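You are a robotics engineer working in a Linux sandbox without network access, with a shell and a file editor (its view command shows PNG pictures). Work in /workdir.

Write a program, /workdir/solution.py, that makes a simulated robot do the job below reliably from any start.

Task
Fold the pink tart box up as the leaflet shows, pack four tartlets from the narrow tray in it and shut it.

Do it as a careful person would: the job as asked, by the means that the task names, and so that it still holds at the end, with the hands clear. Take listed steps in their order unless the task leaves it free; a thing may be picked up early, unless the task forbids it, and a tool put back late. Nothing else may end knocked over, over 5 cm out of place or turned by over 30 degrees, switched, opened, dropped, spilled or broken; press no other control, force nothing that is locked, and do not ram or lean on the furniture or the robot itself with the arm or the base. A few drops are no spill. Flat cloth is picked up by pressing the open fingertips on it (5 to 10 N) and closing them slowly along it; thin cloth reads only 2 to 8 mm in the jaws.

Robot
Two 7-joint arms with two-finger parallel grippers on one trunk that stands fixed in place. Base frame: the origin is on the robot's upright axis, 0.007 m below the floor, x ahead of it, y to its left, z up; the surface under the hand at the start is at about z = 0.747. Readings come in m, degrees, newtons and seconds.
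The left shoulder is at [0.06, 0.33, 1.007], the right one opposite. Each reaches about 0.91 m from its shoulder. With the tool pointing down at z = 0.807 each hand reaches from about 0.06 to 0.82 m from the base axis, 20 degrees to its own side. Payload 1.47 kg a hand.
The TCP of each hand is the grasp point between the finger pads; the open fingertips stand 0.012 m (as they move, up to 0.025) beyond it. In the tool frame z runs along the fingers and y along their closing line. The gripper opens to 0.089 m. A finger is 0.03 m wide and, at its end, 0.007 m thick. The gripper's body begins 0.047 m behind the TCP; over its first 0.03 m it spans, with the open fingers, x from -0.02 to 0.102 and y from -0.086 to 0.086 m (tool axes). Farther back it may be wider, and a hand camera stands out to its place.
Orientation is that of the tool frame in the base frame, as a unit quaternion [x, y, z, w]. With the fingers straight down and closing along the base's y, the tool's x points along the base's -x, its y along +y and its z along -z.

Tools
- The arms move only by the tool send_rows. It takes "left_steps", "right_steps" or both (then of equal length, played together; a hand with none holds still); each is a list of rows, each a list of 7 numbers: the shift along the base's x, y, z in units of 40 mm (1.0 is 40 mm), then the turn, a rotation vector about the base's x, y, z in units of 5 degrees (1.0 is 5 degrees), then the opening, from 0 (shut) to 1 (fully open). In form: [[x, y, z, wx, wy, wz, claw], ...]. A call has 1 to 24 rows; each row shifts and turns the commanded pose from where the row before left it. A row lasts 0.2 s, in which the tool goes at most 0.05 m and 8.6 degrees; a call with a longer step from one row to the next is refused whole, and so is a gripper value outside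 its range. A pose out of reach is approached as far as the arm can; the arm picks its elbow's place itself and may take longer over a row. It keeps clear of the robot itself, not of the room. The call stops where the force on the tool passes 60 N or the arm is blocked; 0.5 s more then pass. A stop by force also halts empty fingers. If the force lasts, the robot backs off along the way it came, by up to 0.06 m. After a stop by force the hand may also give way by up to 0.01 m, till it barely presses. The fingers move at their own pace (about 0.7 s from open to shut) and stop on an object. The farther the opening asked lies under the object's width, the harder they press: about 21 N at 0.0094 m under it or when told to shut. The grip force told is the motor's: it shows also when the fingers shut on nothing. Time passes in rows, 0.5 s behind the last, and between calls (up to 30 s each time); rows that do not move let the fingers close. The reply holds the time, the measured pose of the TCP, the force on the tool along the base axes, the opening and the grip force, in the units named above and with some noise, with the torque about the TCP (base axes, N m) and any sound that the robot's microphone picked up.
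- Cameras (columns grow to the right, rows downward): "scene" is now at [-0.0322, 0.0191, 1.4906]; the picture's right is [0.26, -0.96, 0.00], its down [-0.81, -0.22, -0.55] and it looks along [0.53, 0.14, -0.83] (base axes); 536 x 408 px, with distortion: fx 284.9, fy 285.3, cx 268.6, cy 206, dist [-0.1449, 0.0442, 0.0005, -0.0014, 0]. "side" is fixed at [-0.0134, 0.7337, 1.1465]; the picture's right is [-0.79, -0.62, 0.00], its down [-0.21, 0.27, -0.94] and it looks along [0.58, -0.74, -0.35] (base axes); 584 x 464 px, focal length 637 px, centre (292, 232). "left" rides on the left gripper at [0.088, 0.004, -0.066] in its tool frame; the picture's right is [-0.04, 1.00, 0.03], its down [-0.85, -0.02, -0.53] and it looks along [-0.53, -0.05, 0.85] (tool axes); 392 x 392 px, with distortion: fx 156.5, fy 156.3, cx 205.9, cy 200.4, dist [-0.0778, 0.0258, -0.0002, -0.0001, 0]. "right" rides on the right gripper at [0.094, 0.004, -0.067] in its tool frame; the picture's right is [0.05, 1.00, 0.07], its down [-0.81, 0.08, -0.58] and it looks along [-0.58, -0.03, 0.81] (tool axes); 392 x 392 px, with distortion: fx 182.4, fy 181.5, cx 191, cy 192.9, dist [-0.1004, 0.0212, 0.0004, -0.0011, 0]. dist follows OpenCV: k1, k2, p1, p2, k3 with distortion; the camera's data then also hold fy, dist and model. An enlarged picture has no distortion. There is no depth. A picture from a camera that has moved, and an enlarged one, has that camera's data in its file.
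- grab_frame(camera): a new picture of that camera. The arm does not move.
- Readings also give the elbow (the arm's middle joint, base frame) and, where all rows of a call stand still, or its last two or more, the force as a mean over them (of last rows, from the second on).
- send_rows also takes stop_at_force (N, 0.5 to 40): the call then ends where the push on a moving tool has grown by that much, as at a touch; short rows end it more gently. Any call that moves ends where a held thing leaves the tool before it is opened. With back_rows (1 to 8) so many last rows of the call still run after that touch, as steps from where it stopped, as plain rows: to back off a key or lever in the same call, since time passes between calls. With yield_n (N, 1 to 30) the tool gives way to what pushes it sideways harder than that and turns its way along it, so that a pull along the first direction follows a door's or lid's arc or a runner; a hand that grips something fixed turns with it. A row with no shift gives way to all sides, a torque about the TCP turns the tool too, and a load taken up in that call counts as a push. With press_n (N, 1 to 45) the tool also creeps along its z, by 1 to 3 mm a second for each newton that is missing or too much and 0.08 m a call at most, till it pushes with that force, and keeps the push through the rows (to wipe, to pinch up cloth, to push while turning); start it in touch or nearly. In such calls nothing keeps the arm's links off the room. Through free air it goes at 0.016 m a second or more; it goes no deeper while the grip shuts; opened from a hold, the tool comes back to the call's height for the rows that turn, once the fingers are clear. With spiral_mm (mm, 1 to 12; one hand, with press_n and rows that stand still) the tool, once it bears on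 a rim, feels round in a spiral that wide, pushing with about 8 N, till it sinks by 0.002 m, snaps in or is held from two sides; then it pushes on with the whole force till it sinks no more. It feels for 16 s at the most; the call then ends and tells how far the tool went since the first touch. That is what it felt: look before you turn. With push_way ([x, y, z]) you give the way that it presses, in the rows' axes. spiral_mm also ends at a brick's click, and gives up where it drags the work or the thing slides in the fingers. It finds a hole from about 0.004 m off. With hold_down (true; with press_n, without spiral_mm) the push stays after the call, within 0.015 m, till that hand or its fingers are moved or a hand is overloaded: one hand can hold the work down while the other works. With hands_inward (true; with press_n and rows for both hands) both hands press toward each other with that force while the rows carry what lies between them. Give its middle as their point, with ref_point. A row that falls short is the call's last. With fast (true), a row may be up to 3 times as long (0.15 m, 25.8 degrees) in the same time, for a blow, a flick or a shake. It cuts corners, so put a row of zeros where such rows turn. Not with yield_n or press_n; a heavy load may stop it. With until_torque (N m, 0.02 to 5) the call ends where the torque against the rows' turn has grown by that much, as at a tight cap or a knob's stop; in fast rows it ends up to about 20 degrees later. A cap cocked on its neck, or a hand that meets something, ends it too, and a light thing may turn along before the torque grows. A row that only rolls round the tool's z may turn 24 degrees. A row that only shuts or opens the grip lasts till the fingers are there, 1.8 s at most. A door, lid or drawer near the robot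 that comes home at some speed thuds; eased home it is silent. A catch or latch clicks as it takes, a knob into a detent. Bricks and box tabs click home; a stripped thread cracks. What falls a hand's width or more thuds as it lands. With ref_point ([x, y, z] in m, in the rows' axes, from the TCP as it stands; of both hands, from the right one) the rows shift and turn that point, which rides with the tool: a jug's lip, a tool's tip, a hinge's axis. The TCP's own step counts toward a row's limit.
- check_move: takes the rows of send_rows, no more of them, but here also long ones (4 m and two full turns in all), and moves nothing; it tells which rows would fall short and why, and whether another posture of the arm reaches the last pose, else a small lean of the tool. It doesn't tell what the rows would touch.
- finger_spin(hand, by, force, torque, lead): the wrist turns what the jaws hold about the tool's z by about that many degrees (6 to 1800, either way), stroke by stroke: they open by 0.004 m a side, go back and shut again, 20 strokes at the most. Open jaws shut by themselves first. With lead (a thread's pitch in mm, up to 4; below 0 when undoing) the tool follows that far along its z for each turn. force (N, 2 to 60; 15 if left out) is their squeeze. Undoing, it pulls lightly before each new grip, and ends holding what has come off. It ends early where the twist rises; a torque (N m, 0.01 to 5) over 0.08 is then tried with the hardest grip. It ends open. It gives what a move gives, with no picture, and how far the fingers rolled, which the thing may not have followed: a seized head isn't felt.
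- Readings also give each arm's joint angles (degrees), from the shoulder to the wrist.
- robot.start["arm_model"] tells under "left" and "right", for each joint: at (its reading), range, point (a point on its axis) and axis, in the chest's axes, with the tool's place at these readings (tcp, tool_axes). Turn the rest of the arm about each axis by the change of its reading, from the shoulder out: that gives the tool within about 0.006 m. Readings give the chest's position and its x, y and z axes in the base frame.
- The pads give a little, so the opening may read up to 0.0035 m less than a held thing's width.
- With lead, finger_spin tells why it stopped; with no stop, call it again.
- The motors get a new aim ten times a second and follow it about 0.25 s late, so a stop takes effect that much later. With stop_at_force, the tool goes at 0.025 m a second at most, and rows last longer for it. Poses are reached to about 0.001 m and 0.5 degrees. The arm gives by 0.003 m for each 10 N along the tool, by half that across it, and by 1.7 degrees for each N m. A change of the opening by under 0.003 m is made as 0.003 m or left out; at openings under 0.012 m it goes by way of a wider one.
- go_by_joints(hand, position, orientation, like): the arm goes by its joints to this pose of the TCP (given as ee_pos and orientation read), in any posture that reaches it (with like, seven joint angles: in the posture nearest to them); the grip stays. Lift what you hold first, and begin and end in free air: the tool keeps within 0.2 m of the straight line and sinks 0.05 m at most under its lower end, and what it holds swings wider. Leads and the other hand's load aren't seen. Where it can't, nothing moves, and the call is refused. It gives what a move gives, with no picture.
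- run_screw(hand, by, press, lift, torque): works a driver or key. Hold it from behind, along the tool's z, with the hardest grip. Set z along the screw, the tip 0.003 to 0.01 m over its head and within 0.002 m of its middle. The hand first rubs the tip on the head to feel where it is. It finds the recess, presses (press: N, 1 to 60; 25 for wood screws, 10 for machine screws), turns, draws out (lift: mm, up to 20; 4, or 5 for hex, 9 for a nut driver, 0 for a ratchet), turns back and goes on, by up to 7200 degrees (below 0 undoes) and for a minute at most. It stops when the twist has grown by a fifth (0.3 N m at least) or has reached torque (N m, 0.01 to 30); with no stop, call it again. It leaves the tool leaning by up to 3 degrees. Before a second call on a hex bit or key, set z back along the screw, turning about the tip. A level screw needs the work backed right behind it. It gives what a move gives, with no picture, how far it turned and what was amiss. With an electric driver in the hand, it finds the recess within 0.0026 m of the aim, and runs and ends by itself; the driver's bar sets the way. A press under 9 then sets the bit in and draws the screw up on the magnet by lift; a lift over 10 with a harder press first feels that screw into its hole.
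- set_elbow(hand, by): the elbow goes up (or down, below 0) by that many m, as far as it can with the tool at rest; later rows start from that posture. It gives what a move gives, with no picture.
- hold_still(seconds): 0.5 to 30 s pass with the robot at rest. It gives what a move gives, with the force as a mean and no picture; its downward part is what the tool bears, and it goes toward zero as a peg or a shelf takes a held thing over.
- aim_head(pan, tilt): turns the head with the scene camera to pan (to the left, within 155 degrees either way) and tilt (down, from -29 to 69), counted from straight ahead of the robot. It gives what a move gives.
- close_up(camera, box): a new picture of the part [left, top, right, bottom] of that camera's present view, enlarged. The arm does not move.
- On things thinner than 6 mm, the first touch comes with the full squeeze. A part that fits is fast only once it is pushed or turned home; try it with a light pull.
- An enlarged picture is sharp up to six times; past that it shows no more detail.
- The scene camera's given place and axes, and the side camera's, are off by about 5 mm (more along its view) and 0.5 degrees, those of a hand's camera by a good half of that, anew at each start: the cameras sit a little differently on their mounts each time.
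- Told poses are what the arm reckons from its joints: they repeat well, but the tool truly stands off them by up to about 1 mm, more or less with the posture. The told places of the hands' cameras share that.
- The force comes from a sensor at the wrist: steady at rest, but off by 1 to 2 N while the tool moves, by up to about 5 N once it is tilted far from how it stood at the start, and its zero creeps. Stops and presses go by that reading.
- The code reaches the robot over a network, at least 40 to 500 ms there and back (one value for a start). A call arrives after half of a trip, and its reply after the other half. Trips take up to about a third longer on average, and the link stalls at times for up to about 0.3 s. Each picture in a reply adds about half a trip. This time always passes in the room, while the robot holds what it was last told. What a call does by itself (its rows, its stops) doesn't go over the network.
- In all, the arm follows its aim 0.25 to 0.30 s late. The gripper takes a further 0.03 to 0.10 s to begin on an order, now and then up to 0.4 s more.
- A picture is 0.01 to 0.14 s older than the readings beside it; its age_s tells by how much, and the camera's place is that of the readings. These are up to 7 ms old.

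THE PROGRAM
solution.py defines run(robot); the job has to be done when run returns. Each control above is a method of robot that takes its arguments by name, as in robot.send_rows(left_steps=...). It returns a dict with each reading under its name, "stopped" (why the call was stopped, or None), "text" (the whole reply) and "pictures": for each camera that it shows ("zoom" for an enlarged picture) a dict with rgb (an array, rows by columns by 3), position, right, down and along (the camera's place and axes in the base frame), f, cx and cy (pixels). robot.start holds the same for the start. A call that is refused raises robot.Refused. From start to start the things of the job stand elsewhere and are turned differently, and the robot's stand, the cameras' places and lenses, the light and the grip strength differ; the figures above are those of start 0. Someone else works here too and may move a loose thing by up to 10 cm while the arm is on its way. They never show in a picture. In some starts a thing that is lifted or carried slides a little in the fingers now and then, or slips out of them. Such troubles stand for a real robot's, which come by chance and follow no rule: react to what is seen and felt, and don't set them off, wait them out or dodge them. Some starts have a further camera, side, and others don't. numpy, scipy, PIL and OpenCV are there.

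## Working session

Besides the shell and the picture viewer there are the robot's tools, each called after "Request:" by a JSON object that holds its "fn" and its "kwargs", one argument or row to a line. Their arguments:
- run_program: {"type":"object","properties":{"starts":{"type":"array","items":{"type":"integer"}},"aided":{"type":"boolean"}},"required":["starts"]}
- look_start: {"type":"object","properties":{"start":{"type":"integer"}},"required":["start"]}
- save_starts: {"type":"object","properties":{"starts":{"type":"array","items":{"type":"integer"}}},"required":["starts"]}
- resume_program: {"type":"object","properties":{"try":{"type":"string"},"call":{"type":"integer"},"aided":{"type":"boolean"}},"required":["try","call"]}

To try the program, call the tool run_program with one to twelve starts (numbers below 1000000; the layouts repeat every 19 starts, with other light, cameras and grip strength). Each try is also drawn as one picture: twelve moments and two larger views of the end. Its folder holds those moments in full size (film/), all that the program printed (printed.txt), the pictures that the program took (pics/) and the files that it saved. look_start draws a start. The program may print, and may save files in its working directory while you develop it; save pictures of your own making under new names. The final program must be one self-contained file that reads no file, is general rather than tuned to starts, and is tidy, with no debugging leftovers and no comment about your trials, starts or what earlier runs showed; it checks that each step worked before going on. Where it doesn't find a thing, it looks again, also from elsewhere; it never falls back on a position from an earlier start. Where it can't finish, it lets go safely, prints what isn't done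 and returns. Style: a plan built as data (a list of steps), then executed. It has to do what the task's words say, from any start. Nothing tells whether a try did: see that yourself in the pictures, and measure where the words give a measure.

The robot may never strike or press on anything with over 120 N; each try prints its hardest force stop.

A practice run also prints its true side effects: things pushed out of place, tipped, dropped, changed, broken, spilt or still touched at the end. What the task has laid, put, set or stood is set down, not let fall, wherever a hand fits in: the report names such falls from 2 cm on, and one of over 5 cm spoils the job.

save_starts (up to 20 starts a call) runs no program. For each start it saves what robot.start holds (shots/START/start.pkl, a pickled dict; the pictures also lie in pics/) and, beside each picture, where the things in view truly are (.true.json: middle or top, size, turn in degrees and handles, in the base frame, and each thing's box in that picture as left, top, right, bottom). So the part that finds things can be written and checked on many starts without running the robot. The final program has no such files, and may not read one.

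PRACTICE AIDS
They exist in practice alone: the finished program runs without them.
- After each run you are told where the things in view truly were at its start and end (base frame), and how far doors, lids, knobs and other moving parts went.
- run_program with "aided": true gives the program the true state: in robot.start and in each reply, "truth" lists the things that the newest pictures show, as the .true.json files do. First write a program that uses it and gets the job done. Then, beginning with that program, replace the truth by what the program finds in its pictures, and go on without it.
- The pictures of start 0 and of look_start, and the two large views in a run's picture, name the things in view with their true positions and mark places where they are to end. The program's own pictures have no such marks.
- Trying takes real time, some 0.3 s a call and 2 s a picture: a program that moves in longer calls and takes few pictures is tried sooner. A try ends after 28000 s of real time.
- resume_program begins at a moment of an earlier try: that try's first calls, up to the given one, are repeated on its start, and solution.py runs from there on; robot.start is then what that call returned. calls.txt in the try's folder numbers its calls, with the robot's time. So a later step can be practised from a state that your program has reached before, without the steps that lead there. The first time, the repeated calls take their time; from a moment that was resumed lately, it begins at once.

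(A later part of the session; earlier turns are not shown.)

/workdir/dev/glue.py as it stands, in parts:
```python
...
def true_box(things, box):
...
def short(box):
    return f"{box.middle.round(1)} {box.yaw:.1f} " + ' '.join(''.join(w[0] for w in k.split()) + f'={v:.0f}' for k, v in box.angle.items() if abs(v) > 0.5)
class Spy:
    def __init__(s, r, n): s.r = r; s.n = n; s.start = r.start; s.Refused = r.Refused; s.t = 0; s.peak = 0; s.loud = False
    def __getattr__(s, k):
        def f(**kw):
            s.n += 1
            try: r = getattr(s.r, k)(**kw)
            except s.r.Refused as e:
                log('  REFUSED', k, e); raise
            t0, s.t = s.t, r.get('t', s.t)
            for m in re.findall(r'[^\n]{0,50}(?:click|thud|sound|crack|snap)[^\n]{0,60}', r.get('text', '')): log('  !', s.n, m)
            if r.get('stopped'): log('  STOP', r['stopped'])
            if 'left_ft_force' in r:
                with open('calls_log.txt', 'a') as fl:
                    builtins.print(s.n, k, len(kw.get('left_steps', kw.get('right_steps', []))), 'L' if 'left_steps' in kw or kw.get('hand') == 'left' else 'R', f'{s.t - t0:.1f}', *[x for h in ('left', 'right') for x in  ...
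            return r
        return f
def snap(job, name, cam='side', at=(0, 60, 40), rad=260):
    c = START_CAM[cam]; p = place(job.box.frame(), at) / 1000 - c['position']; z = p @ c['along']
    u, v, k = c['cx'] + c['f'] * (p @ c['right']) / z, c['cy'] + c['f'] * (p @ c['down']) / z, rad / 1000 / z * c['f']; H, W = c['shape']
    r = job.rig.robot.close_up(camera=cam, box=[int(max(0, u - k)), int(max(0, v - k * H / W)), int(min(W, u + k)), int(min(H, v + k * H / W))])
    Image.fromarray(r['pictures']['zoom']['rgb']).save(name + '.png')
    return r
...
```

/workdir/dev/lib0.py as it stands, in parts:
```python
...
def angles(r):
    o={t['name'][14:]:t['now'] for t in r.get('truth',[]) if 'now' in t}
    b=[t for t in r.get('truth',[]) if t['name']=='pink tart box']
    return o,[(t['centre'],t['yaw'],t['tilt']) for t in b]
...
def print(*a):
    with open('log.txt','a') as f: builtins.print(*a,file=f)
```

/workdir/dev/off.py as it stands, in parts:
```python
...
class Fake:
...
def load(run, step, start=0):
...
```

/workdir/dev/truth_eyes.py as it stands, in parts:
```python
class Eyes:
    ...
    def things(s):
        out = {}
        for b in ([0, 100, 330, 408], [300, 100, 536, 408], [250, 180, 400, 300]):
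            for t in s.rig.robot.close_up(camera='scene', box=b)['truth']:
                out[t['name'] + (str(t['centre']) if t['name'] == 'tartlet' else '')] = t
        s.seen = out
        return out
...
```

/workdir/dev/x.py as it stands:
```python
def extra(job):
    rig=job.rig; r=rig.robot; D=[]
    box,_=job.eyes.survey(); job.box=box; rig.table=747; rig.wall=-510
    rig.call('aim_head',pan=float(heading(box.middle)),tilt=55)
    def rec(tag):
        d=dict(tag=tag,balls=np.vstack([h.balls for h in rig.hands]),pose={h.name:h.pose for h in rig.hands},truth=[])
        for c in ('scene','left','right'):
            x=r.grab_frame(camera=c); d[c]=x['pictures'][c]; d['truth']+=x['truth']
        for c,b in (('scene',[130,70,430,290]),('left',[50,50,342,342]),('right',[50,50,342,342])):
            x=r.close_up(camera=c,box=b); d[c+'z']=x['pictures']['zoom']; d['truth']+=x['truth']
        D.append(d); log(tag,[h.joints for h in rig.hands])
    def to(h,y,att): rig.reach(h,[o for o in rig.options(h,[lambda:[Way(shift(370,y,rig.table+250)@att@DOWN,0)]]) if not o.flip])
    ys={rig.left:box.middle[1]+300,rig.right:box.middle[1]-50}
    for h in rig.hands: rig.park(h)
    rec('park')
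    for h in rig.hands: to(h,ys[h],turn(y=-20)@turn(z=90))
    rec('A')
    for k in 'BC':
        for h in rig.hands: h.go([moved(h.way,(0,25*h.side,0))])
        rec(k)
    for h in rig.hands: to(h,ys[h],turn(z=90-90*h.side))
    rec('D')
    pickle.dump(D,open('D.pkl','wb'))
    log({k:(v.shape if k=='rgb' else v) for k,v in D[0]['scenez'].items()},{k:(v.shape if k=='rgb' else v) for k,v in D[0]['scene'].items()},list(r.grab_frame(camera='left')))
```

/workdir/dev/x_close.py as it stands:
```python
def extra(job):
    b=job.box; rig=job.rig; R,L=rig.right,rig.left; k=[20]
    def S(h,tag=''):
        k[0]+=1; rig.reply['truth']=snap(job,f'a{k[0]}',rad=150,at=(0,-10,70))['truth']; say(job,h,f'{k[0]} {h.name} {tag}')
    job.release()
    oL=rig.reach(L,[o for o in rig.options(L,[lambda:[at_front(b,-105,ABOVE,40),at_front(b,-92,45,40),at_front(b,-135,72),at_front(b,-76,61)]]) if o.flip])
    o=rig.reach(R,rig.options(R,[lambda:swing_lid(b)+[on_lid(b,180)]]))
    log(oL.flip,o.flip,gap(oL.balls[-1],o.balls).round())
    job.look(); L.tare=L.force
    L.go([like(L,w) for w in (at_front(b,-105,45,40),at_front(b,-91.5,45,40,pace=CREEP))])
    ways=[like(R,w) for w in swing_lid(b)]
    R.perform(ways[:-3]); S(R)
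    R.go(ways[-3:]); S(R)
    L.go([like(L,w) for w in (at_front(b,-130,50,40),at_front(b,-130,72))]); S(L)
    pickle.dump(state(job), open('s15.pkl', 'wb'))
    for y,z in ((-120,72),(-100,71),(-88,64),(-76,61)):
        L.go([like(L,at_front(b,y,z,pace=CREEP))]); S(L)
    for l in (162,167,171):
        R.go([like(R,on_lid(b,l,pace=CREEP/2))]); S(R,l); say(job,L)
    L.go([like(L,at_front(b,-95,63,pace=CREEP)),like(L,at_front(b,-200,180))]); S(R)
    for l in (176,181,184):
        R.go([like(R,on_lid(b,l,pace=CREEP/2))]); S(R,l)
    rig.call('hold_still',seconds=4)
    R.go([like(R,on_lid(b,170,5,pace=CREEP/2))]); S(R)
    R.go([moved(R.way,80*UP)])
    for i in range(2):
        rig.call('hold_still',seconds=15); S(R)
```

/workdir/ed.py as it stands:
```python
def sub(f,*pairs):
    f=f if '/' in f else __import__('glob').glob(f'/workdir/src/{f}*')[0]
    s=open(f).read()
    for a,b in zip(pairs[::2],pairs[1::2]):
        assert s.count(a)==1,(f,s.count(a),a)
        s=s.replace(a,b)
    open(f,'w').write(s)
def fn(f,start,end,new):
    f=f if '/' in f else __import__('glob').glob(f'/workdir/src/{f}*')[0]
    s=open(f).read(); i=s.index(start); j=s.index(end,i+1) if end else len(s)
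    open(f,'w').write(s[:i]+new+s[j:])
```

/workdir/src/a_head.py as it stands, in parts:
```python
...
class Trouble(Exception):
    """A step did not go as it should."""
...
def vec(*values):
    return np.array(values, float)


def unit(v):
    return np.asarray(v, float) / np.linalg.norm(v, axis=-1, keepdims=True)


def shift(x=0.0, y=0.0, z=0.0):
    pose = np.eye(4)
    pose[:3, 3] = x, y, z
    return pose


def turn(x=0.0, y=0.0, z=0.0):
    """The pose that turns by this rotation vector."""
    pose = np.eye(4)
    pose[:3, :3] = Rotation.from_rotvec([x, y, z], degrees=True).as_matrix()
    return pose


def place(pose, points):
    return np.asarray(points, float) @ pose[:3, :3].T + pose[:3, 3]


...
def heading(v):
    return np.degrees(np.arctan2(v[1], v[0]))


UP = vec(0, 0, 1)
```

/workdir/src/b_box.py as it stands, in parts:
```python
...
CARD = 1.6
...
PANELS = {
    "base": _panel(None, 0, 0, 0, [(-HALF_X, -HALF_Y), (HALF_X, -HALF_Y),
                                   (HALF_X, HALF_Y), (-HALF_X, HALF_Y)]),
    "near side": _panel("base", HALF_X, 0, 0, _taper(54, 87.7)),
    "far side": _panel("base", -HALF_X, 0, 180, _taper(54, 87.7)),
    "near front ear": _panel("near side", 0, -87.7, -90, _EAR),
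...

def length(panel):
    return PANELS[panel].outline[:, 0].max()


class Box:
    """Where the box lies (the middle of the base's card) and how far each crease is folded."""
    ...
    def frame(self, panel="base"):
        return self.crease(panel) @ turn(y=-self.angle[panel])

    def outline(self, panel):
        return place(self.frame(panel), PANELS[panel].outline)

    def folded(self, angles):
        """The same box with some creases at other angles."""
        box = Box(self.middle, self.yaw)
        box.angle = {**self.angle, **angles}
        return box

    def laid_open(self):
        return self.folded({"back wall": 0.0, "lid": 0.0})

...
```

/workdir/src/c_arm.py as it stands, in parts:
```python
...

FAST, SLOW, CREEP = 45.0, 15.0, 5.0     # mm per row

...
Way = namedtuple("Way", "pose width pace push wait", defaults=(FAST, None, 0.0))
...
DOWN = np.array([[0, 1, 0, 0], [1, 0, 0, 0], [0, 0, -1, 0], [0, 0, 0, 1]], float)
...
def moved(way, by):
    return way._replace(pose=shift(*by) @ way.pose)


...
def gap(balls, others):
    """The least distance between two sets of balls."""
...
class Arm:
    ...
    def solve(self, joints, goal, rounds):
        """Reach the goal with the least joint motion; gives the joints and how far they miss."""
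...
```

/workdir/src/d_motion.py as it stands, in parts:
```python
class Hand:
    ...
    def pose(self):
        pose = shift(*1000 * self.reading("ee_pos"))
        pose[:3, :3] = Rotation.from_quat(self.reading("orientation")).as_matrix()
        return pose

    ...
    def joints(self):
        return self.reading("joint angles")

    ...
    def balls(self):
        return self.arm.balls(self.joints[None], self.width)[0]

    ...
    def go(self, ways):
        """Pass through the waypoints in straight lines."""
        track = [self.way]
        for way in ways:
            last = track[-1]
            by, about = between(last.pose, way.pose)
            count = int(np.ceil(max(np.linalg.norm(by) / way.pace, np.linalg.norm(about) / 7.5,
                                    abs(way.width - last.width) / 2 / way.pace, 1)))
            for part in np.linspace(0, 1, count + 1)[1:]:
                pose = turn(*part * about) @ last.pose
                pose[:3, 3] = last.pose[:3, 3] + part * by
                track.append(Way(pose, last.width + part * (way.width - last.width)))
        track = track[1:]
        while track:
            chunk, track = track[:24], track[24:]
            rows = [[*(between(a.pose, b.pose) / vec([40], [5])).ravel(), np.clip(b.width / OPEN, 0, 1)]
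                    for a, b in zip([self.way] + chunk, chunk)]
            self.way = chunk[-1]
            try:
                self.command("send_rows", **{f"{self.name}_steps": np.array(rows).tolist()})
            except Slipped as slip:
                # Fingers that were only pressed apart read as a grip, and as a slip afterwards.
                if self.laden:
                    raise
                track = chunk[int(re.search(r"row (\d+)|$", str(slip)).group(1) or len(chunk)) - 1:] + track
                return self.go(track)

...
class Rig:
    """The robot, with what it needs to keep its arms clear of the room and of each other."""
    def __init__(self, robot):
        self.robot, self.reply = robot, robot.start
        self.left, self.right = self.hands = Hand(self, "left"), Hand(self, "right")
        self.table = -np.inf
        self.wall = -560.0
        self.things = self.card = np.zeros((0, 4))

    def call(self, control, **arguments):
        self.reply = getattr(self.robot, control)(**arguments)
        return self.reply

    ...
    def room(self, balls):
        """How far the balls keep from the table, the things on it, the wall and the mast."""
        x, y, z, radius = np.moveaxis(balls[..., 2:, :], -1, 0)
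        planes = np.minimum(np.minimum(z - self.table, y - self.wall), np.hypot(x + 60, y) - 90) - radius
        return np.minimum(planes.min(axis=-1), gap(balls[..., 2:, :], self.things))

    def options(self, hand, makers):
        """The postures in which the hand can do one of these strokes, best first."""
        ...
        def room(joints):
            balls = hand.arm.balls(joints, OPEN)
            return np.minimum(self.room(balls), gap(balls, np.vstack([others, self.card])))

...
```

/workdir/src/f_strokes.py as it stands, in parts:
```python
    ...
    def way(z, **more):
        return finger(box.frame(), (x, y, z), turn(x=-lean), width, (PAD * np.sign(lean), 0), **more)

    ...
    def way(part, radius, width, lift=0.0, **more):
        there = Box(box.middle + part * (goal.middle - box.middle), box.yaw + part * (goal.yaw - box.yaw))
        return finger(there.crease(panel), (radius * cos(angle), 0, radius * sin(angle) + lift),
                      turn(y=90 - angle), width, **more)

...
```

View /workdir/v/a.png

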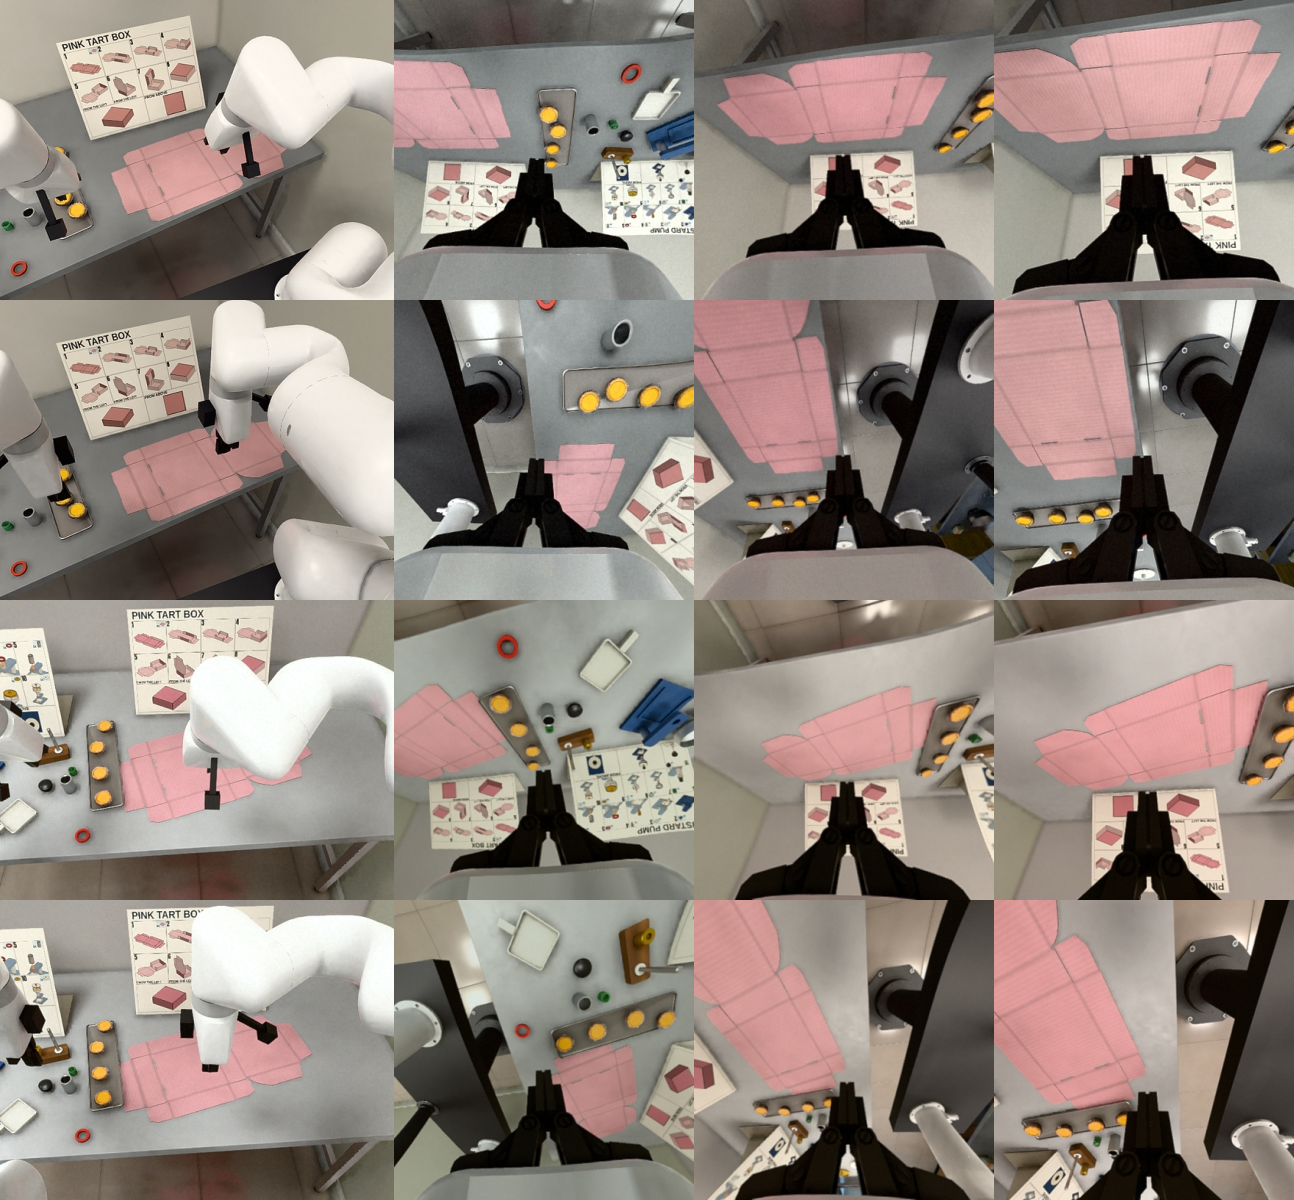

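```bash
cd /workdir && python3 - <<'E'
from ed import *
sub('a_','''    pose[:3, :3] = Rotation.from_rotvec([x, y, z], degrees=True).as_matrix()''','''    pose[:3, :3] = cv2.Rodrigues(np.radians(vec(x, y, z)))[0]''')
sub('b_','''    def outline(self, panel):
''','''    def frames(self):
        frames = {"base": self.frame()}
        for panel, (parent, crease, _) in list(PANELS.items())[1:]:
            frames[panel] = frames[parent] @ crease @ turn(y=-self.angle[panel])
        return np.array(list(frames.values()))

    def outline(self, panel):
''','''    def laid_open(self):''','''    def changed(self, by):
        """The box after a change of its middle, its yaw and the angles of all creases."""
        box = self.folded({panel: self.angle[panel] + more for panel, more in zip(CREASES, by[4:])})
        box.middle, box.yaw = self.middle + by[:3], self.yaw + by[3]
        return box

    def laid_open(self):''','''

def length(panel):''','''CREASES = list(PANELS)[1:]


def length(panel):''')
E
cat > src/e1_view.py <<'E'
# ---------------------------------------------------------------- pictures

def sample(image, pixels, outside=np.nan):
    """The picture's values at a table of (column, row) places."""
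    return cv2.remap(image, pixels.astype(np.float32), None, cv2.INTER_LINEAR, borderValue=(outside,) * 3)


class View:
    """A picture, the camera that took it, and the balls round the arms that may hide things."""

    def __init__(self, picture, camera, balls):
        self.rgb, self.camera, self.balls = picture["rgb"], camera, balls
        self.told = shift(*1000 * np.array(picture["position"]))
        axes = np.column_stack([picture[axis] for axis in ("right", "down", "along")])
        self.told[:3, :3] = Rotation.from_matrix(axes).as_matrix()
        self.pose = self.told
        self.focal = vec(picture["f"], picture.get("fy", picture["f"]))
        self.centre = vec(picture["cx"], picture["cy"]) - 0.5
        self.size = vec(*self.rgb.shape[1::-1])
        self.distortion = vec(*picture.get("dist", np.zeros(5)))
        red, green, blue = cv2.split(cv2.GaussianBlur(self.rgb.astype(np.float32), (0, 0), 0.7))
        self.pink = (red - green) / (red + green + 25)
        self.yellow = (np.minimum(red, green) - blue) / (green + blue + 25)

    def correct(self, error):
        """Allow for the shift and turn by which the camera sits off its told place."""
        self.pose = self.told @ shift(*error[:3]) @ turn(*error[3:])
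        return self

    def project(self, points):
        local = (points - self.pose[:3, 3]) @ self.pose[:3, :3]
        x, y = np.moveaxis(np.clip(local[..., :2] / np.maximum(local[..., 2:], 1), -20, 20), -1, 0)
        k1, k2, p1, p2, k3 = self.distortion
        square = np.minimum(x * x + y * y, 4)
        radial = 1 + square * (k1 + square * (k2 + square * k3)) + 2 * (p1 * y + p2 * x)
        return self.centre + self.focal * np.stack([x * radial + p2 * square, y * radial + p1 * square], -1)

    def rays(self, pixels):
        matrix = np.array([[self.focal[0], 0, self.centre[0]], [0, self.focal[1], self.centre[1]], [0, 0, 1]])
        flat = cv2.undistortPoints(np.reshape(pixels, (-1, 1, 2)).astype(float), matrix, self.distortion)[:, 0]
        return unit(np.column_stack([flat, np.ones(len(flat))]) @ self.pose[:3, :3].T)

    def scale(self, points):
        """Pixels per mm at these points."""
        return self.focal[0] / np.maximum((points - self.pose[:3, 3]) @ self.pose[:3, 2], 1)

    def sees(self, points):
        """Which points lie in the picture with no arm in front of them."""
        pixels, rays = self.project(points), points - self.pose[:3, 3]
        seen = ((pixels > 3) & (pixels < self.size - 4)).all(axis=-1)
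        distance = np.linalg.norm(rays, axis=-1)
        for centre, radius in zip(self.balls[:, :3] - self.pose[:3, 3], self.balls[:, 3]):
            tangent = centre @ centre - (radius + 3) ** 2
            if tangent > 0:
                seen &= (rays @ centre < np.sqrt(tangent) * distance) | (distance ** 2 < tangent)
        return seen

    def silhouette(self, box):
        mask = np.zeros(self.rgb.shape[:2], np.uint8)
        pixels = np.round(16 * self.project(RIM.points(box))).astype(np.int32)
        for panel in range(len(PANELS)):
            cv2.fillPoly(mask, [pixels[RIM.panel == panel]], 1, shift=4)
        return mask.astype(np.float32)


class Rim:
    """Points along the edges of all panels, each with the direction of its edge."""

    def __init__(self):
        rows = [(index, *(a + part * (b - a)), *unit(b - a))
                for index, (_, _, corners) in enumerate(PANELS.values())
                for a, b in zip(corners, np.roll(corners, -1, axis=0))
                for part in np.linspace(0, 1, int(np.linalg.norm(b - a) / 8) + 1, endpoint=False)]
        panel, self.at, self.along = np.split(np.array(rows), [1, 4], axis=1)
        self.panel = panel[:, 0].astype(int)

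    def points(self, box, offset=0.0):
        frames = box.frames()[self.panel]
        return np.einsum("nij,nj->ni", frames[:, :3, :3], self.at + offset) + frames[:, :3, 3]


RIM = Rim()
CELL = 3.0      # mm per cell of a map of the table


def table_map(height):
    """A grid of points over all that the robot can reach."""
    x, y = np.mgrid[50:1000:CELL, -850:850:CELL]
    return np.stack([x, y, np.full_like(x, height)], -1)


def search_box(view, box, yaws):
    """Slide the box's outline over the table to where it best covers what is pink."""
    grid = table_map(box.middle[2])
    pixels, seen = view.project(grid), view.sees(grid)
    pink = sample(view.pink, pixels, 0)
    votes = (np.clip((pink - np.median(pink[seen])) / 0.07 - 1, -1, 1) * seen).astype(np.float32)
    found = []
    for yaw in yaws:
        turned = box.changed(vec(0, 0, 0, yaw - box.yaw))
        shape = sample(view.silhouette(turned), pixels, 0)
        left, top, wide, high = cv2.boundingRect((shape > 0.5).astype(np.uint8))
        if wide:
            scores = cv2.matchTemplate(votes, shape[top:top + high, left:left + wide], cv2.TM_CCORR)
            _, score, _, (column, row) = cv2.minMaxLoc(scores)
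            found.append((score, shape.sum(), turned.changed(CELL * vec(row - top, column - left, 0, 0))))
    score, area, best = max(found, key=lambda entry: entry[0], default=(0, 1, None))
    return best if score > 0.3 * area else None


def find_edges(view, box, reach):
    """Where pink ends near the box's outline: which points of the rim, on which face, and where."""
    frames = box.frames()
    facing = np.sign(((view.pose[:3, 3] - frames[:, :3, 3]) * frames[:, :3, 2]).sum(axis=1))
    face = np.outer(facing[RIM.panel], UP * CARD / 2)
    points = RIM.points(box, face)
    pixels, scale = view.project(points), view.scale(points)
    normal = unit(view.project(RIM.points(box, face + RIM.along)) - pixels + 1e-9)[:, ::-1] * (1, -1)
    steps = np.linspace(-1, 1, 41) * (reach * scale + 2.5)[:, None]
    lines = pixels[:, None] + steps[..., None] * normal[:, None]
    inside = sample(view.silhouette(box), lines, 0.5)
    outward = inside[:, :14].mean(axis=1) - inside[:, -14:].mean(axis=1)
    fall = np.sign(outward)[:, None] * (sample(view.pink, lines - 1.5 * normal[:, None])
                                        - sample(view.pink, lines + 1.5 * normal[:, None]))
    fall = np.nan_to_num(fall)
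    peak = fall.argmax(axis=1)[:, None]
    height = np.take_along_axis(fall, peak, 1)
    weight = np.maximum(fall - height / 2, 1e-9) * (np.abs(steps - np.take_along_axis(steps, peak, 1)) < 3)
    found = pixels + normal * np.average(steps, axis=1, weights=weight)[:, None]
    outline = (np.abs(outward) > 0.9) & view.sees(points)
    use = outline & (height[:, 0] > 0.04)
    return use, face, found[use], normal[use] / np.hypot(0.5, 0.6 * scale[use, None]), outline.sum()


def fit_box(views, box, errors, information):
    """Adjust the box, and with it the cameras, until its outline lies on the edges in the pictures.

    The unknowns are the changes of the box and then of the cameras, as far as the information
    matrix of what was known before goes. Also gives the share of the outline that fits.
    """
    def state(change):
        mounts = np.pad(change[4 + len(CREASES):], (0, errors.size))[:errors.size]
        return box.changed(change), errors + mounts.reshape(errors.shape)

    def misses(change, edges):
        box, errors = state(change)
        return np.concatenate([
            ((view.correct(errors[view.camera]).project(RIM.points(box, face)[use]) - found) * normal).sum(axis=1)
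            for view, (use, face, found, normal, _) in zip(views, edges)])

    change = np.zeros(len(information))
    for reach in (20, 14, 9, 6, 4, 3, 3):
        now, mounts = state(change)
        edges = [find_edges(view.correct(mounts[view.camera]), now, reach) for view in views]
        miss = misses(change, edges)
        slopes = np.column_stack([(misses(change + step, edges) - miss) / 0.01
                                  for step in 0.01 * np.eye(len(change))])
        step = np.zeros(len(change))
        for _ in range(4):
            weighted = slopes.T / (1 + ((miss + slopes @ step) / (reach / 2)) ** 2) / 4
            gained = information + weighted @ slopes
            step = -np.linalg.solve(gained, weighted @ miss + information @ change)
        change += step
    share = (np.abs(misses(change, edges)) < 3).sum() / max(sum(edge[-1] for edge in edges), 30)
    return *state(change), gained, share


def triangulate(views):
    """Points in space, from corners that are followed through three pictures of one moving camera."""
    greys = [cv2.cvtColor(view.rgb, cv2.COLOR_RGB2GRAY) for view in views]
    greys = [cv2.convertScaleAbs(grey, alpha=110 / grey.mean()) for grey in greys]
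    corners = cv2.goodFeaturesToTrack(greys[1], 1200, 0.01, 4)
    if corners is None:
        return np.zeros((0, 3))
    ray, good, depths = views[1].rays(corners), True, []
    for grey, view in zip(greys[::2], views[::2]):
        there, tracked, _ = cv2.calcOpticalFlowPyrLK(greys[1], grey, corners, None, winSize=(11, 11))
        back, _, _ = cv2.calcOpticalFlowPyrLK(grey, greys[1], there, None, winSize=(11, 11))
        other, base = view.rays(there), (view.pose - views[1].pose)[:3, 3]
        crossing = np.cross(ray, other)
        depths.append((np.cross(base, other) * crossing).sum(axis=1) / ((crossing ** 2).sum(axis=1) + 1e-12))
        skew = view.focal[0] * np.abs((unit(np.cross(base, ray)) * other).sum(axis=1))
        good = good & (tracked[:, 0] > 0) & (np.linalg.norm(back - corners, axis=2)[:, 0] < 0.4) & (skew < 0.7)
    depth = np.mean(depths, axis=0)
    points = views[1].pose[:3, 3] + depth[:, None] * ray
    return points[good & (np.ptp(depths, axis=0) < 0.04 * depth) & (depth < 900) & views[1].sees(points)]


E
cat > dev/v1.py <<'E'
exec(open('/workdir/dev/off.py').read())
import sys
exec(open('/workdir/dev/glue.py').read().split('class Spy')[0]); log=print
CAM=('scene','left','right'); ims=[]
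for run in sys.argv[1:]:
    D=pickle.load(open(f'runs/{run}/D.pkl','rb'))
    tb=true_box(D[0]['truth'],Box((0,0,0),0)); print('truth',short(tb))
    V=lambda d,k:View(d[k],CAM.index(k.rstrip('z')),d['balls'])
    t=time.time(); b=search_box(V(D[0],'scene'),Box((480,-100,747),180),range(0,360,4)); print('search',short(b),time.time()-t)
    err=np.zeros((3,6)); sig=np.r_[50,50,10,20,[.01]*14,[5,5,8,.5,.5,.5],[3,3,4,.3,.3,.3]*2]; cov=np.diag(sig**2.)
    for d in D:
        t=time.time()
        free=np.r_[0,1,3:18]; cov[free,:]=0; cov[:,free]=0; cov[free,free]=sig[free]**2
        b,err,I,sh=fit_box([V(d,k) for k in ('scenez','left','right')],b,err,np.linalg.inv(I:=cov)); cov=np.linalg.inv(I)
        print(d['tag'],b.middle-tb.middle,f'{b.yaw-tb.yaw:.2f} {sh:.2f}',np.sqrt(np.diag(cov))[:3],err.ravel(),f'{time.time()-t:.1f}s')
    P=np.vstack([triangulate([V(d,k).correct(err[CAM.index(k.rstrip('z'))]) for d in D[1:4]]) for k in ('left','right')])
    h=P[:,2]-b.middle[2]; im=np.full((450,800,3),255,np.uint8)
    px=lambda p:(int(400-p[1]/2),int(575-p[0]/2))
    for p in RIM.points(b): cv2.circle(im,px(p),1,(200,150,255),-1)
    for p,z in zip(P,h):
        if z>12: cv2.circle(im,px(p),2,cv2.applyColorMap(np.uint8([[min(255,z)]]),cv2.COLORMAP_JET)[0,0].tolist(),-1)
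    ims.append(im); print(len(P),(h>12).sum())
cv2.imwrite('v/a.png',np.vstack(ims))
E
python3 dev/v1.py 047_start12 047_start7
```

```text
truth [ 527.  -195.1  740. ] 184.9 
search [ 516. -205.  747.] 184.0  0.3414440155029297
park [-4.9  2.2  2.2] -0.01 1.00 [2.4 2.7 2.9] [-4.2  0.7  4.   0.  -0.5  0.  -2.1  1.9 -1.4 -0.2 -0.2 -0.1 -1.9 -0.8  0.2 -0.1 -0.1 -0.3] 0.2s
A [-1.6  0.4  1.8] -0.08 1.00 [0.6 0.8 2. ] [-5.3 -1.1  6.7  0.1 -0.4  0.1 -2.3  3.9  0.9 -0.2 -0.3 -0.1  0.6  0.2  1.9  0.1  0.  -0.1] 0.2s
B [-1.7  0.1  2.1] -0.11 1.00 [0.5 0.7 1.9] [-6.  -1.   6.7  0.1 -0.3  0.1 -2.4  4.   1.  -0.2 -0.3 -0.1  0.7  0.8  1.8  0.1 -0.  -0.1] 0.2s
C [-1.5  0.3  2. ] -0.07 1.00 [0.5 0.6 1.8] [-6.1 -0.7  7.   0.1 -0.3  0.1 -2.7  4.   0.9 -0.2 -0.2 -0.1  0.9  1.   1.9  0.2 -0.  -0.2] 0.2s
D [-1.   1.1  1.6] 0.06 1.00 [0.3 0.4 1.2] [-6.4 -0.6  7.6  0.1 -0.3  0.  -1.9  4.9  0.9 -0.2 -0.2 -0.1  1.2  0.9  2.6  0.2  0.1 -0.2] 0.2s
272 196
truth [547.  29. 742.] 201.0 
search [549.  26. 747.] 204.0  0.33727574348449707
park [-4.4  0.8  2.9] 0.57 0.92 [2.3 2.5 2.8] [-1.3  0.1 -3.9 -0.4  0.   0.5 -1.4  1.4  1.3 -0.   0.2  0.  -1.1 -1.1 -0.4  0.   0.1 -0.2] 0.2s
A [-0.9  0.2  2. ] 0.54 0.89 [0.7 0.9 1.6] [-1.  -2.  -1.  -0.4  0.   0.5 -2.3  3.7  3.9 -0.1  0.3  0.1  1.  -0.6  1.3  0.2  0.2 -0.1] 0.2s
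B [-0.8 -0.1  2. ] 0.47 0.89 [0.7 0.9 1.4] [-1.3 -2.5 -1.1 -0.4  0.1  0.5 -2.6  4.1  4.  -0.1  0.3  0.1  0.6 -0.1  1.3  0.2  0.2 -0. ] 0.2s
C [-0.6 -0.3  2. ] 0.45 0.89 [0.6 0.8 1.3] [-1.6 -2.8 -1.1 -0.4  0.1  0.6 -2.7  4.5  4.2 -0.   0.3  0.1  0.4  0.2  1.2  0.2  0.2 -0. ] 0.2s
D [-0.2 -0.1  1.4] 0.49 0.88 [0.3 0.4 1.2] [-1.8 -3.2 -0.6 -0.4  0.1  0.6 -2.3  4.2  5.2 -0.   0.2  0.1  1.4 -0.5  1.6  0.2  0.1 -0. ] 0.2s
352 289
```

View /workdir/v/a.png

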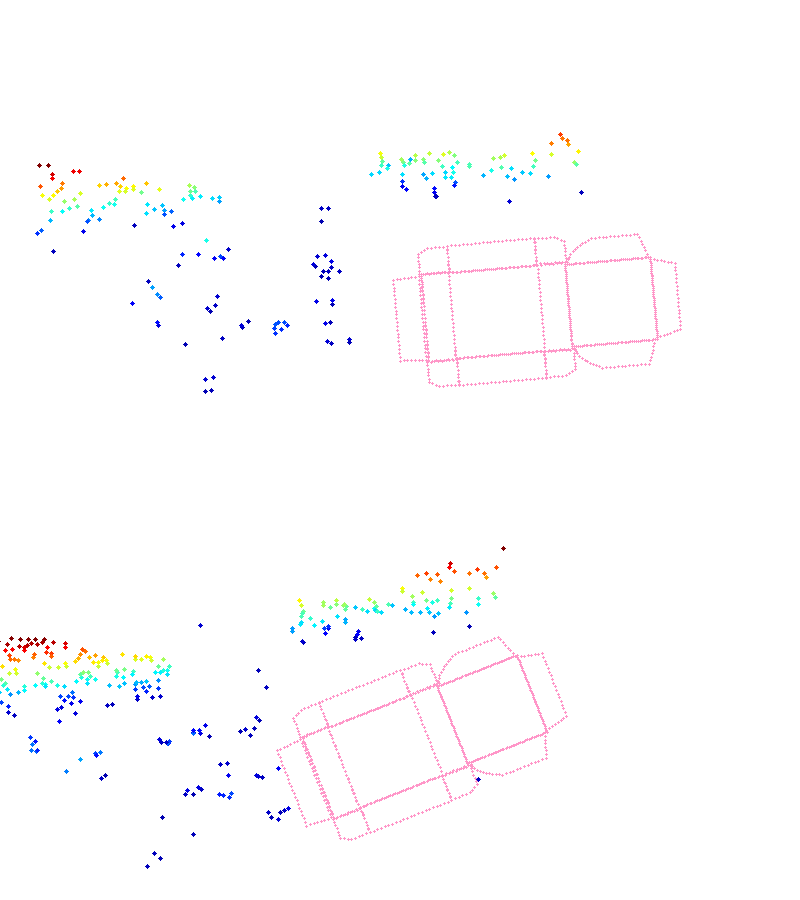

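```bash
cd /workdir && cat > src/e2_eyes.py <<'E'
def fill_boards(points, table):
    """The leaflets' boards show corners only where they are printed: fill them in down to the table."""
    chance, filled = np.random.default_rng(0), [points]
    points = points[points[:, 2] > table + 35]
    while len(points) >= 15:
        a, b, c = points[chance.integers(len(points), size=(3, 400))]
        normals = unit(np.cross(b - a, c - a) + 1e-9)
        close = np.abs(normals @ points.T - (normals * a).sum(axis=1)[:, None]) < 8
        close &= np.abs(normals[:, 2:] - 0.0) < 0.55
        on = close[close.sum(axis=1).argmax()]
        if on.sum() < 15:
            break
        board, points = points[on], points[~on]
        normal = np.linalg.svd(board - board.mean(axis=0))[2][2]
        board = board - np.outer((board - board.mean(axis=0)) @ normal, normal)
        level = unit(np.cross(UP, normal))
        slope = np.cross(normal, level)
        for side, height in product((-20, 0, 20), np.arange(table, board[:, 2].max() + 70, 35)):
            filled.append(board + side * level + np.outer(height - board[:, 2], slope / slope[2]))
    points = np.vstack(filled)
    return points[np.unique(np.round(points / 20), axis=0, return_index=True)[1]]


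def find_tartlets(view, table):
    """The middles of the round yellow tops that are of a tartlet's size."""
    grid = table_map(table + 22, CELL / 2)
    pixels, seen = view.project(grid), view.sees(grid)
    yellow = sample(view.yellow, pixels, 0)
    mask = ((yellow > np.median(yellow[seen]) + 0.22) & seen).astype(np.uint8)
    mask = cv2.morphologyEx(mask, cv2.MORPH_CLOSE, np.ones((5, 5)))
    inner = cv2.distanceTransform(mask, cv2.DIST_L2, 5) * CELL / 2
    count, cores = cv2.connectedComponents((inner > 15).astype(np.uint8))
    found = []
    for core in (cores == label for label in range(1, count)):
        middle, radius = grid[core].mean(axis=0), inner[core].max()
        if 17 < radius < 29 and np.linalg.norm(grid[core] - middle, axis=1).max() < radius - 7:
            found.append(middle)
    return np.reshape(found, (-1, 3))


class Eyes:
    """Finds things with the head's and the hands' cameras, and learns how these sit on their mounts."""

    CAMERAS = ("scene", "left", "right")

    def __init__(self, rig):
        self.rig = rig
        self.errors = np.zeros((3, 6))
        # The covariance of the table's height and the cameras' errors.
        self.doubt = np.diag(vec(10, 5, 5, 8, 0.5, 0.5, 0.5, *[3, 3, 4, 0.3, 0.3, 0.3] * 2) ** 2)
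        self.wide = None

    def view(self, camera, box=None):
        robot, index = self.rig.robot, self.CAMERAS.index(camera)
        picture = (robot.close_up(camera=camera, box=box)["pictures"]["zoom"] if box
                   else robot.grab_frame(camera=camera)["pictures"][camera])
        return View(picture, index, np.vstack([hand.balls for hand in self.rig.hands])).correct(self.errors[index])

    def aim(self, pan, tilt=55.0):
        self.rig.call("aim_head", pan=float(pan), tilt=tilt)
        self.wide = self.view("scene")

    def close_up(self, points, margin):
        """The head camera's enlarged picture of these points."""
        pixels, spare = self.wide.project(points), margin * self.wide.scale(points).mean()
        corners = np.clip([pixels.min(axis=0) - spare, pixels.max(axis=0) + spare], 0, self.wide.size)
        return self.view("scene", corners.astype(int).ravel().tolist() if np.ptp(corners, axis=0).min() > 30 else None)

    def find(self, box):
        """Turn the head until it has the box in view."""
        for pan in (0, -40, 40):
            self.aim(pan)
            found = search_box(self.wide, box, range(0, 360, 4))
            if found:
                self.aim(heading(found.middle) / 2)
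                return found
        raise Trouble("the box is nowhere to be seen")

    def follow(self, box, unsure=(), learn=False):
        """The box as new pictures show it; only the unsure creases may have other angles."""
        views = [self.close_up(RIM.points(box), 70), self.view("left"), self.view("right")]
        spread = vec(50, 50, 0.01, 20, *[8 if panel in unsure else 0.01 for panel in CREASES])
        information = np.diag(np.pad(spread ** -2, (0, self.errors.size * learn)))
        kept = np.ix_(*[np.r_[2, len(spread):len(information)]] * 2)
        if learn:
            information[kept] = np.linalg.inv(self.doubt)
        guesses, elsewhere = [box], search_box(views[0], box, box.yaw + np.arange(-40, 41, 4))
        if elsewhere and box.distance(elsewhere) > 10:
            guesses.append(elsewhere)
        fits = [fit_box(views, search_angles(views, guess, unsure), self.errors, information) for guess in guesses]
        box, errors, information, share = max(fits, key=lambda fit: fit[-1])
        record(self, views, guesses[0], box, unsure, share)  #DEV
        if share < 0.45:
            raise Trouble("the box does not look as it should")
        if learn:
            self.errors, self.doubt = errors, np.linalg.inv(information)[kept]
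        return box

    def touched(self, box, height):
        """Take in the height at which a finger felt the base."""
        gain = self.doubt[0] / (self.doubt[0, 0] + 0.1)
        change = gain * (height - CARD / 2 - box.middle[2])
        self.errors += change[1:].reshape(self.errors.shape)
        self.doubt -= np.outer(gain, self.doubt[0])
        return box.changed(vec(0, 0, change[0], 0))

    def scan(self, box):
        """Points on whatever else stands on the table, from each hand's camera as it moves sideways."""
        points = []
        for hand in self.rig.hands:
            views = [self.view(hand.name)]
            for _ in range(3):
                hand.go([moved(hand.way, (0, 25 * hand.side, 0))])
                self.rig.call("hold_still", seconds=0.5)
                views.append(self.view(hand.name))
            points += [triangulate(views[:3]), triangulate(views[1:])]
        points, table = np.vstack(points), box.middle[2]
        off_card = np.linalg.norm(points[:, None, :2] - RIM.points(box)[:, :2], axis=2).min(axis=1) > 12
        return fill_boards(points[off_card & (points[:, 2] > table + 18)], table)

    def tartlets(self, hand=None):
        """The tartlets that a hand's camera shows, or else the head's."""
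        if hand:
            return find_tartlets(self.view(hand.name), self.rig.table)
        area = np.array(list(product((250, 850), (-400, 450), [self.rig.table])))
        return find_tartlets(self.close_up(area, 0), self.rig.table)


def search_angles(views, box, panels):
    return box


E
python3 - <<'E'
from ed import *
sub('e1','def table_map(height):','def table_map(height, cell=CELL):','np.mgrid[50:1000:CELL, -850:850:CELL]','np.mgrid[50:1000:cell, -850:850:cell]')
sub('b_','''    def laid_open(self):''','''    def distance(self, other):
        return np.linalg.norm(self.outline("base") - other.outline("base"), axis=1).max()

    def laid_open(self):''')
sub('d_','''                                    abs(way.width - last.width) / 2 / way.pace, 1)))
''','''                                    abs(way.width - last.width) / 2 / way.pace, 1)))
            if way.pose[2, 3] < self.rig.table + 80:
                count = max(count, int(np.ceil(-by[2] / SINK)))
''','''        self.table = -np.inf
        self.wall = -560.0
''','''        self.table, self.wall = TABLE, -510.0
''')
sub('c_','FAST, SLOW, CREEP = 45.0, 15.0, 5.0     # mm per row','''FAST, SLOW, SINK, CREEP = 45.0, 15.0, 11.0, 5.0     # mm per row
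TABLE = 747.0   # roughly; it is measured before a hand goes down''')
E
sed -n 1,200p src/f_strokes.py | sed -n '/^def stand_lid/,$p'
```

```text
def stand_lid(box, wing, lean):
    """Pinch a standing wing and swing lid and back wall up by it, so that they stay off the table."""
    out = 1 if "near" in wing else -1

    def way(angle, width=0.0, **more):
        frame = box.folded({"back wall": angle, "lid": 0.0}).frame(wing)
        return finger(frame, (24, 105 * out, 0), turn(y=90) @ turn(x=-lean * out), width, **more)

    ways = [way(0, 40), way(0, pace=CREEP)] + [way(angle) for angle in np.linspace(0, 90, 10)]
    ways[-1] = ways[-1]._replace(wait=SET)
    ways += [way(angle) for angle in np.linspace(80, 40, 5)]
    return let_go(ways[0])[-1:] + ways + let_go(ways[-1])


def on_lid(box, slope, off=0.0, **more):
    """The waypoint with one fingertip on the lid and the other behind the back wall."""
    behind = arc(36, 90) + vec(1 + off, 0, 0)
    x, _, z = arc(WALL, 90) + arc(68, slope) - behind
    width = np.hypot(x, z)
    return finger(box.crease("back wall"), behind, turn(y=heading((-x, z))), width, (0, width / 2), **more)


def swing_lid(box):
    """Get the fingers behind the raised lid and lead it over until it hangs above the box."""
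    def way(wall, slope, lean, radius=150.0, width=0.0, off=0.0, pace=SLOW):
        at = arc(WALL, wall) + arc(radius, slope) + arc(off, slope - 90)
        return finger(box.crease("back wall"), at, turn(y=lean), width, (0, -width / 2 - THICK), pace=pace)

    now = box.angle["back wall"], box.angle["back wall"] + box.angle["lid"]
    ways = [moved(way(*now, 25, 195, off=30), 40 * UP), way(*now, 25, 195, off=30), way(*now, 25, off=30)]
    ways += [way(*state) for state in np.linspace((*now, 25), (86, 105, 40), 5)]
    return ways + [way(89, 120, 40), way(89, 138, 40, 140, 40), way(89, 152, 38, 120, 80),
                   on_lid(box, 156, 5, pace=SLOW), on_lid(box, 157, pace=CREEP)]


def at_front(box, y, z, lean=12.0, **more):
    """The waypoint with the side of the shut fingers facing the front of the box."""
    return finger(box.frame(), (0, y, z), turn(x=lean), 0, (PAD, 0), **more)
```

```bash
cd /workdir && cat > /tmp/t.py <<'E'
exec(open('/workdir/dev/off.py').read())
for n in range(19):
    f=Fake(n); rig=Rig(f); out=[]
    print(n,[h.joints.round() for h in rig.hands],[rig.room(h.balls).round() for h in rig.hands],gap(rig.left.balls,rig.right.balls).round(),end=' ')
    for k,att in enumerate((lambda h:turn(y=-20)@turn(z=90),lambda h:turn(z=90-90*h.side))):
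        for h in rig.hands:
            os_=[o for o in rig.options(h,[lambda:[Way(shift(380,(170+50*k)*h.side,997)@att(h)@DOWN,0)]]) if k or not o.flip]
            try: rig.reach(h,os_); out.append('ok')
            except Trouble: out.append(f'FAIL{len(os_)}')
    print(*out)
E
python3 /tmp/t.py | sed 's/array//g; s/np.float64//g; s/  */ /g'
```

```text
0 [([ 77., -53., -40., 125., -32., 99., -136.]), ([ 29., 8., 11., 88., -2., 84., -140.])] [(278.0), (121.0)] 146.0 ok ok ok ok
1 [([ 39., -12., -12., 116., -2., 75., -152.]), ([ 66., -25., -37., 123., -16., 78., -146.])] [(185.0), (-5.0)] 174.0 ok FAIL2 ok FAIL6
2 [([ 89., -42., -64., 124., -37., 80., -140.]), ([ 47., -16., -9., 116., -2., 80., -141.])] [(235.0), (50.0)] 217.0 ok ok ok ok
3 [([ 17., -3., 4., 118., 0., 65., -159.]), ([ 65., -13., -35., 112., -8., 79., -147.])] [(172.0), (48.0)] 159.0 ok ok ok ok
4 [([-64., -22., 53., 119., 18., 75., 162.]), ([ 31., -5., -1., 109., -0., 76., -150.])] [(81.0), (96.0)] 280.0 ok ok ok ok
5 [([ 87., -45., -61., 123., -38., 85., -140.]), ([ 35., -7., -6., 117., -1., 70., -151.])] [(255.0), (89.0)] 230.0 ok ok ok ok
6 [([ 48., -12., -20., 114., -4., 78., -150.]), ([ 66., -24., -37., 122., -14., 78., -146.])] [(193.0), (4.0)] 166.0 ok FAIL2 ok FAIL6
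7 [([ 70., -41., -52., 124., -31., 85., -152.]), ([ 30., 7., 9., 95., -1., 78., -141.])] [(268.0), (119.0)] 174.0 ok ok ok ok
8 [([ 50., -14., -24., 121., -6., 72., -150.]), ([ 44., -8., -15., 118., -2., 69., -150.])] [(203.0), (83.0)] 111.0 ok ok ok ok
9 [([ 51., -15., -24., 123., -6., 71., -150.]), ([ 66., -19., -38., 125., -12., 70., -146.])] [(206.0), (23.0)] 165.0 ok ok ok ok
10 [([-45., -29., 32., 126., 15., 79., 160.]), ([ 24., 3., 12., 106., -1., 70., -144.])] [(68.0), (113.0)] 239.0 ok ok ok ok
11 [([ 63., -43., -35., 126., -23., 91., -145.]), ([ 26., -2., 6., 111., 0., 70., -148.])] [(266.0), (106.0)] 210.0 ok ok ok ok
12 [([ 51., -15., -24., 117., -6., 77., -150.]), ([ 19., -3., 5., 114., 0., 70., -155.])] [(205.0), (105.0)] 136.0 ok ok ok ok
13 [([ 93., -39., -64., 118., -35., 83., -140.]), ([ 58., -11., -28., 113., -5., 77., -148.])] [(265.0), (63.0)] 218.0 ok ok ok ok
14 [([ 126., -45., -92., 94., -45., 86., -142.]), ([ 61., -28., -23., 121., -11., 85., -139.])] [(236.0), (-11.0)] 330.0 ok FAIL2 ok FAIL6
15 [([ 50., -13., -22., 115., -5., 77., -150.]), ([ -42., 34., 68., 91., -32., 77., -149.])] [(198.0), (1.0)] 276.0 ok ok ok ok
16 [([-66., -12., 49., 121., 10., 68., 158.]), ([ -10., 18., 40., 96., -12., 70., -147.])] [(130.0), (94.0)] 371.0 ok ok ok ok
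17 [([ 90., -45., -52., 126., -34., 86., -130.]), ([ 26., -4., 4., 116., 0., 68., -150.])] [(271.0), (101.0)] 155.0 ok ok ok ok
18 [([ 69., -37., -41., 128., -23., 82., -142.]), ([ 26., -4., 3., 120., 0., 64., -151.])] [(261.0), (100.0)] 193.0 ok ok ok ok
```

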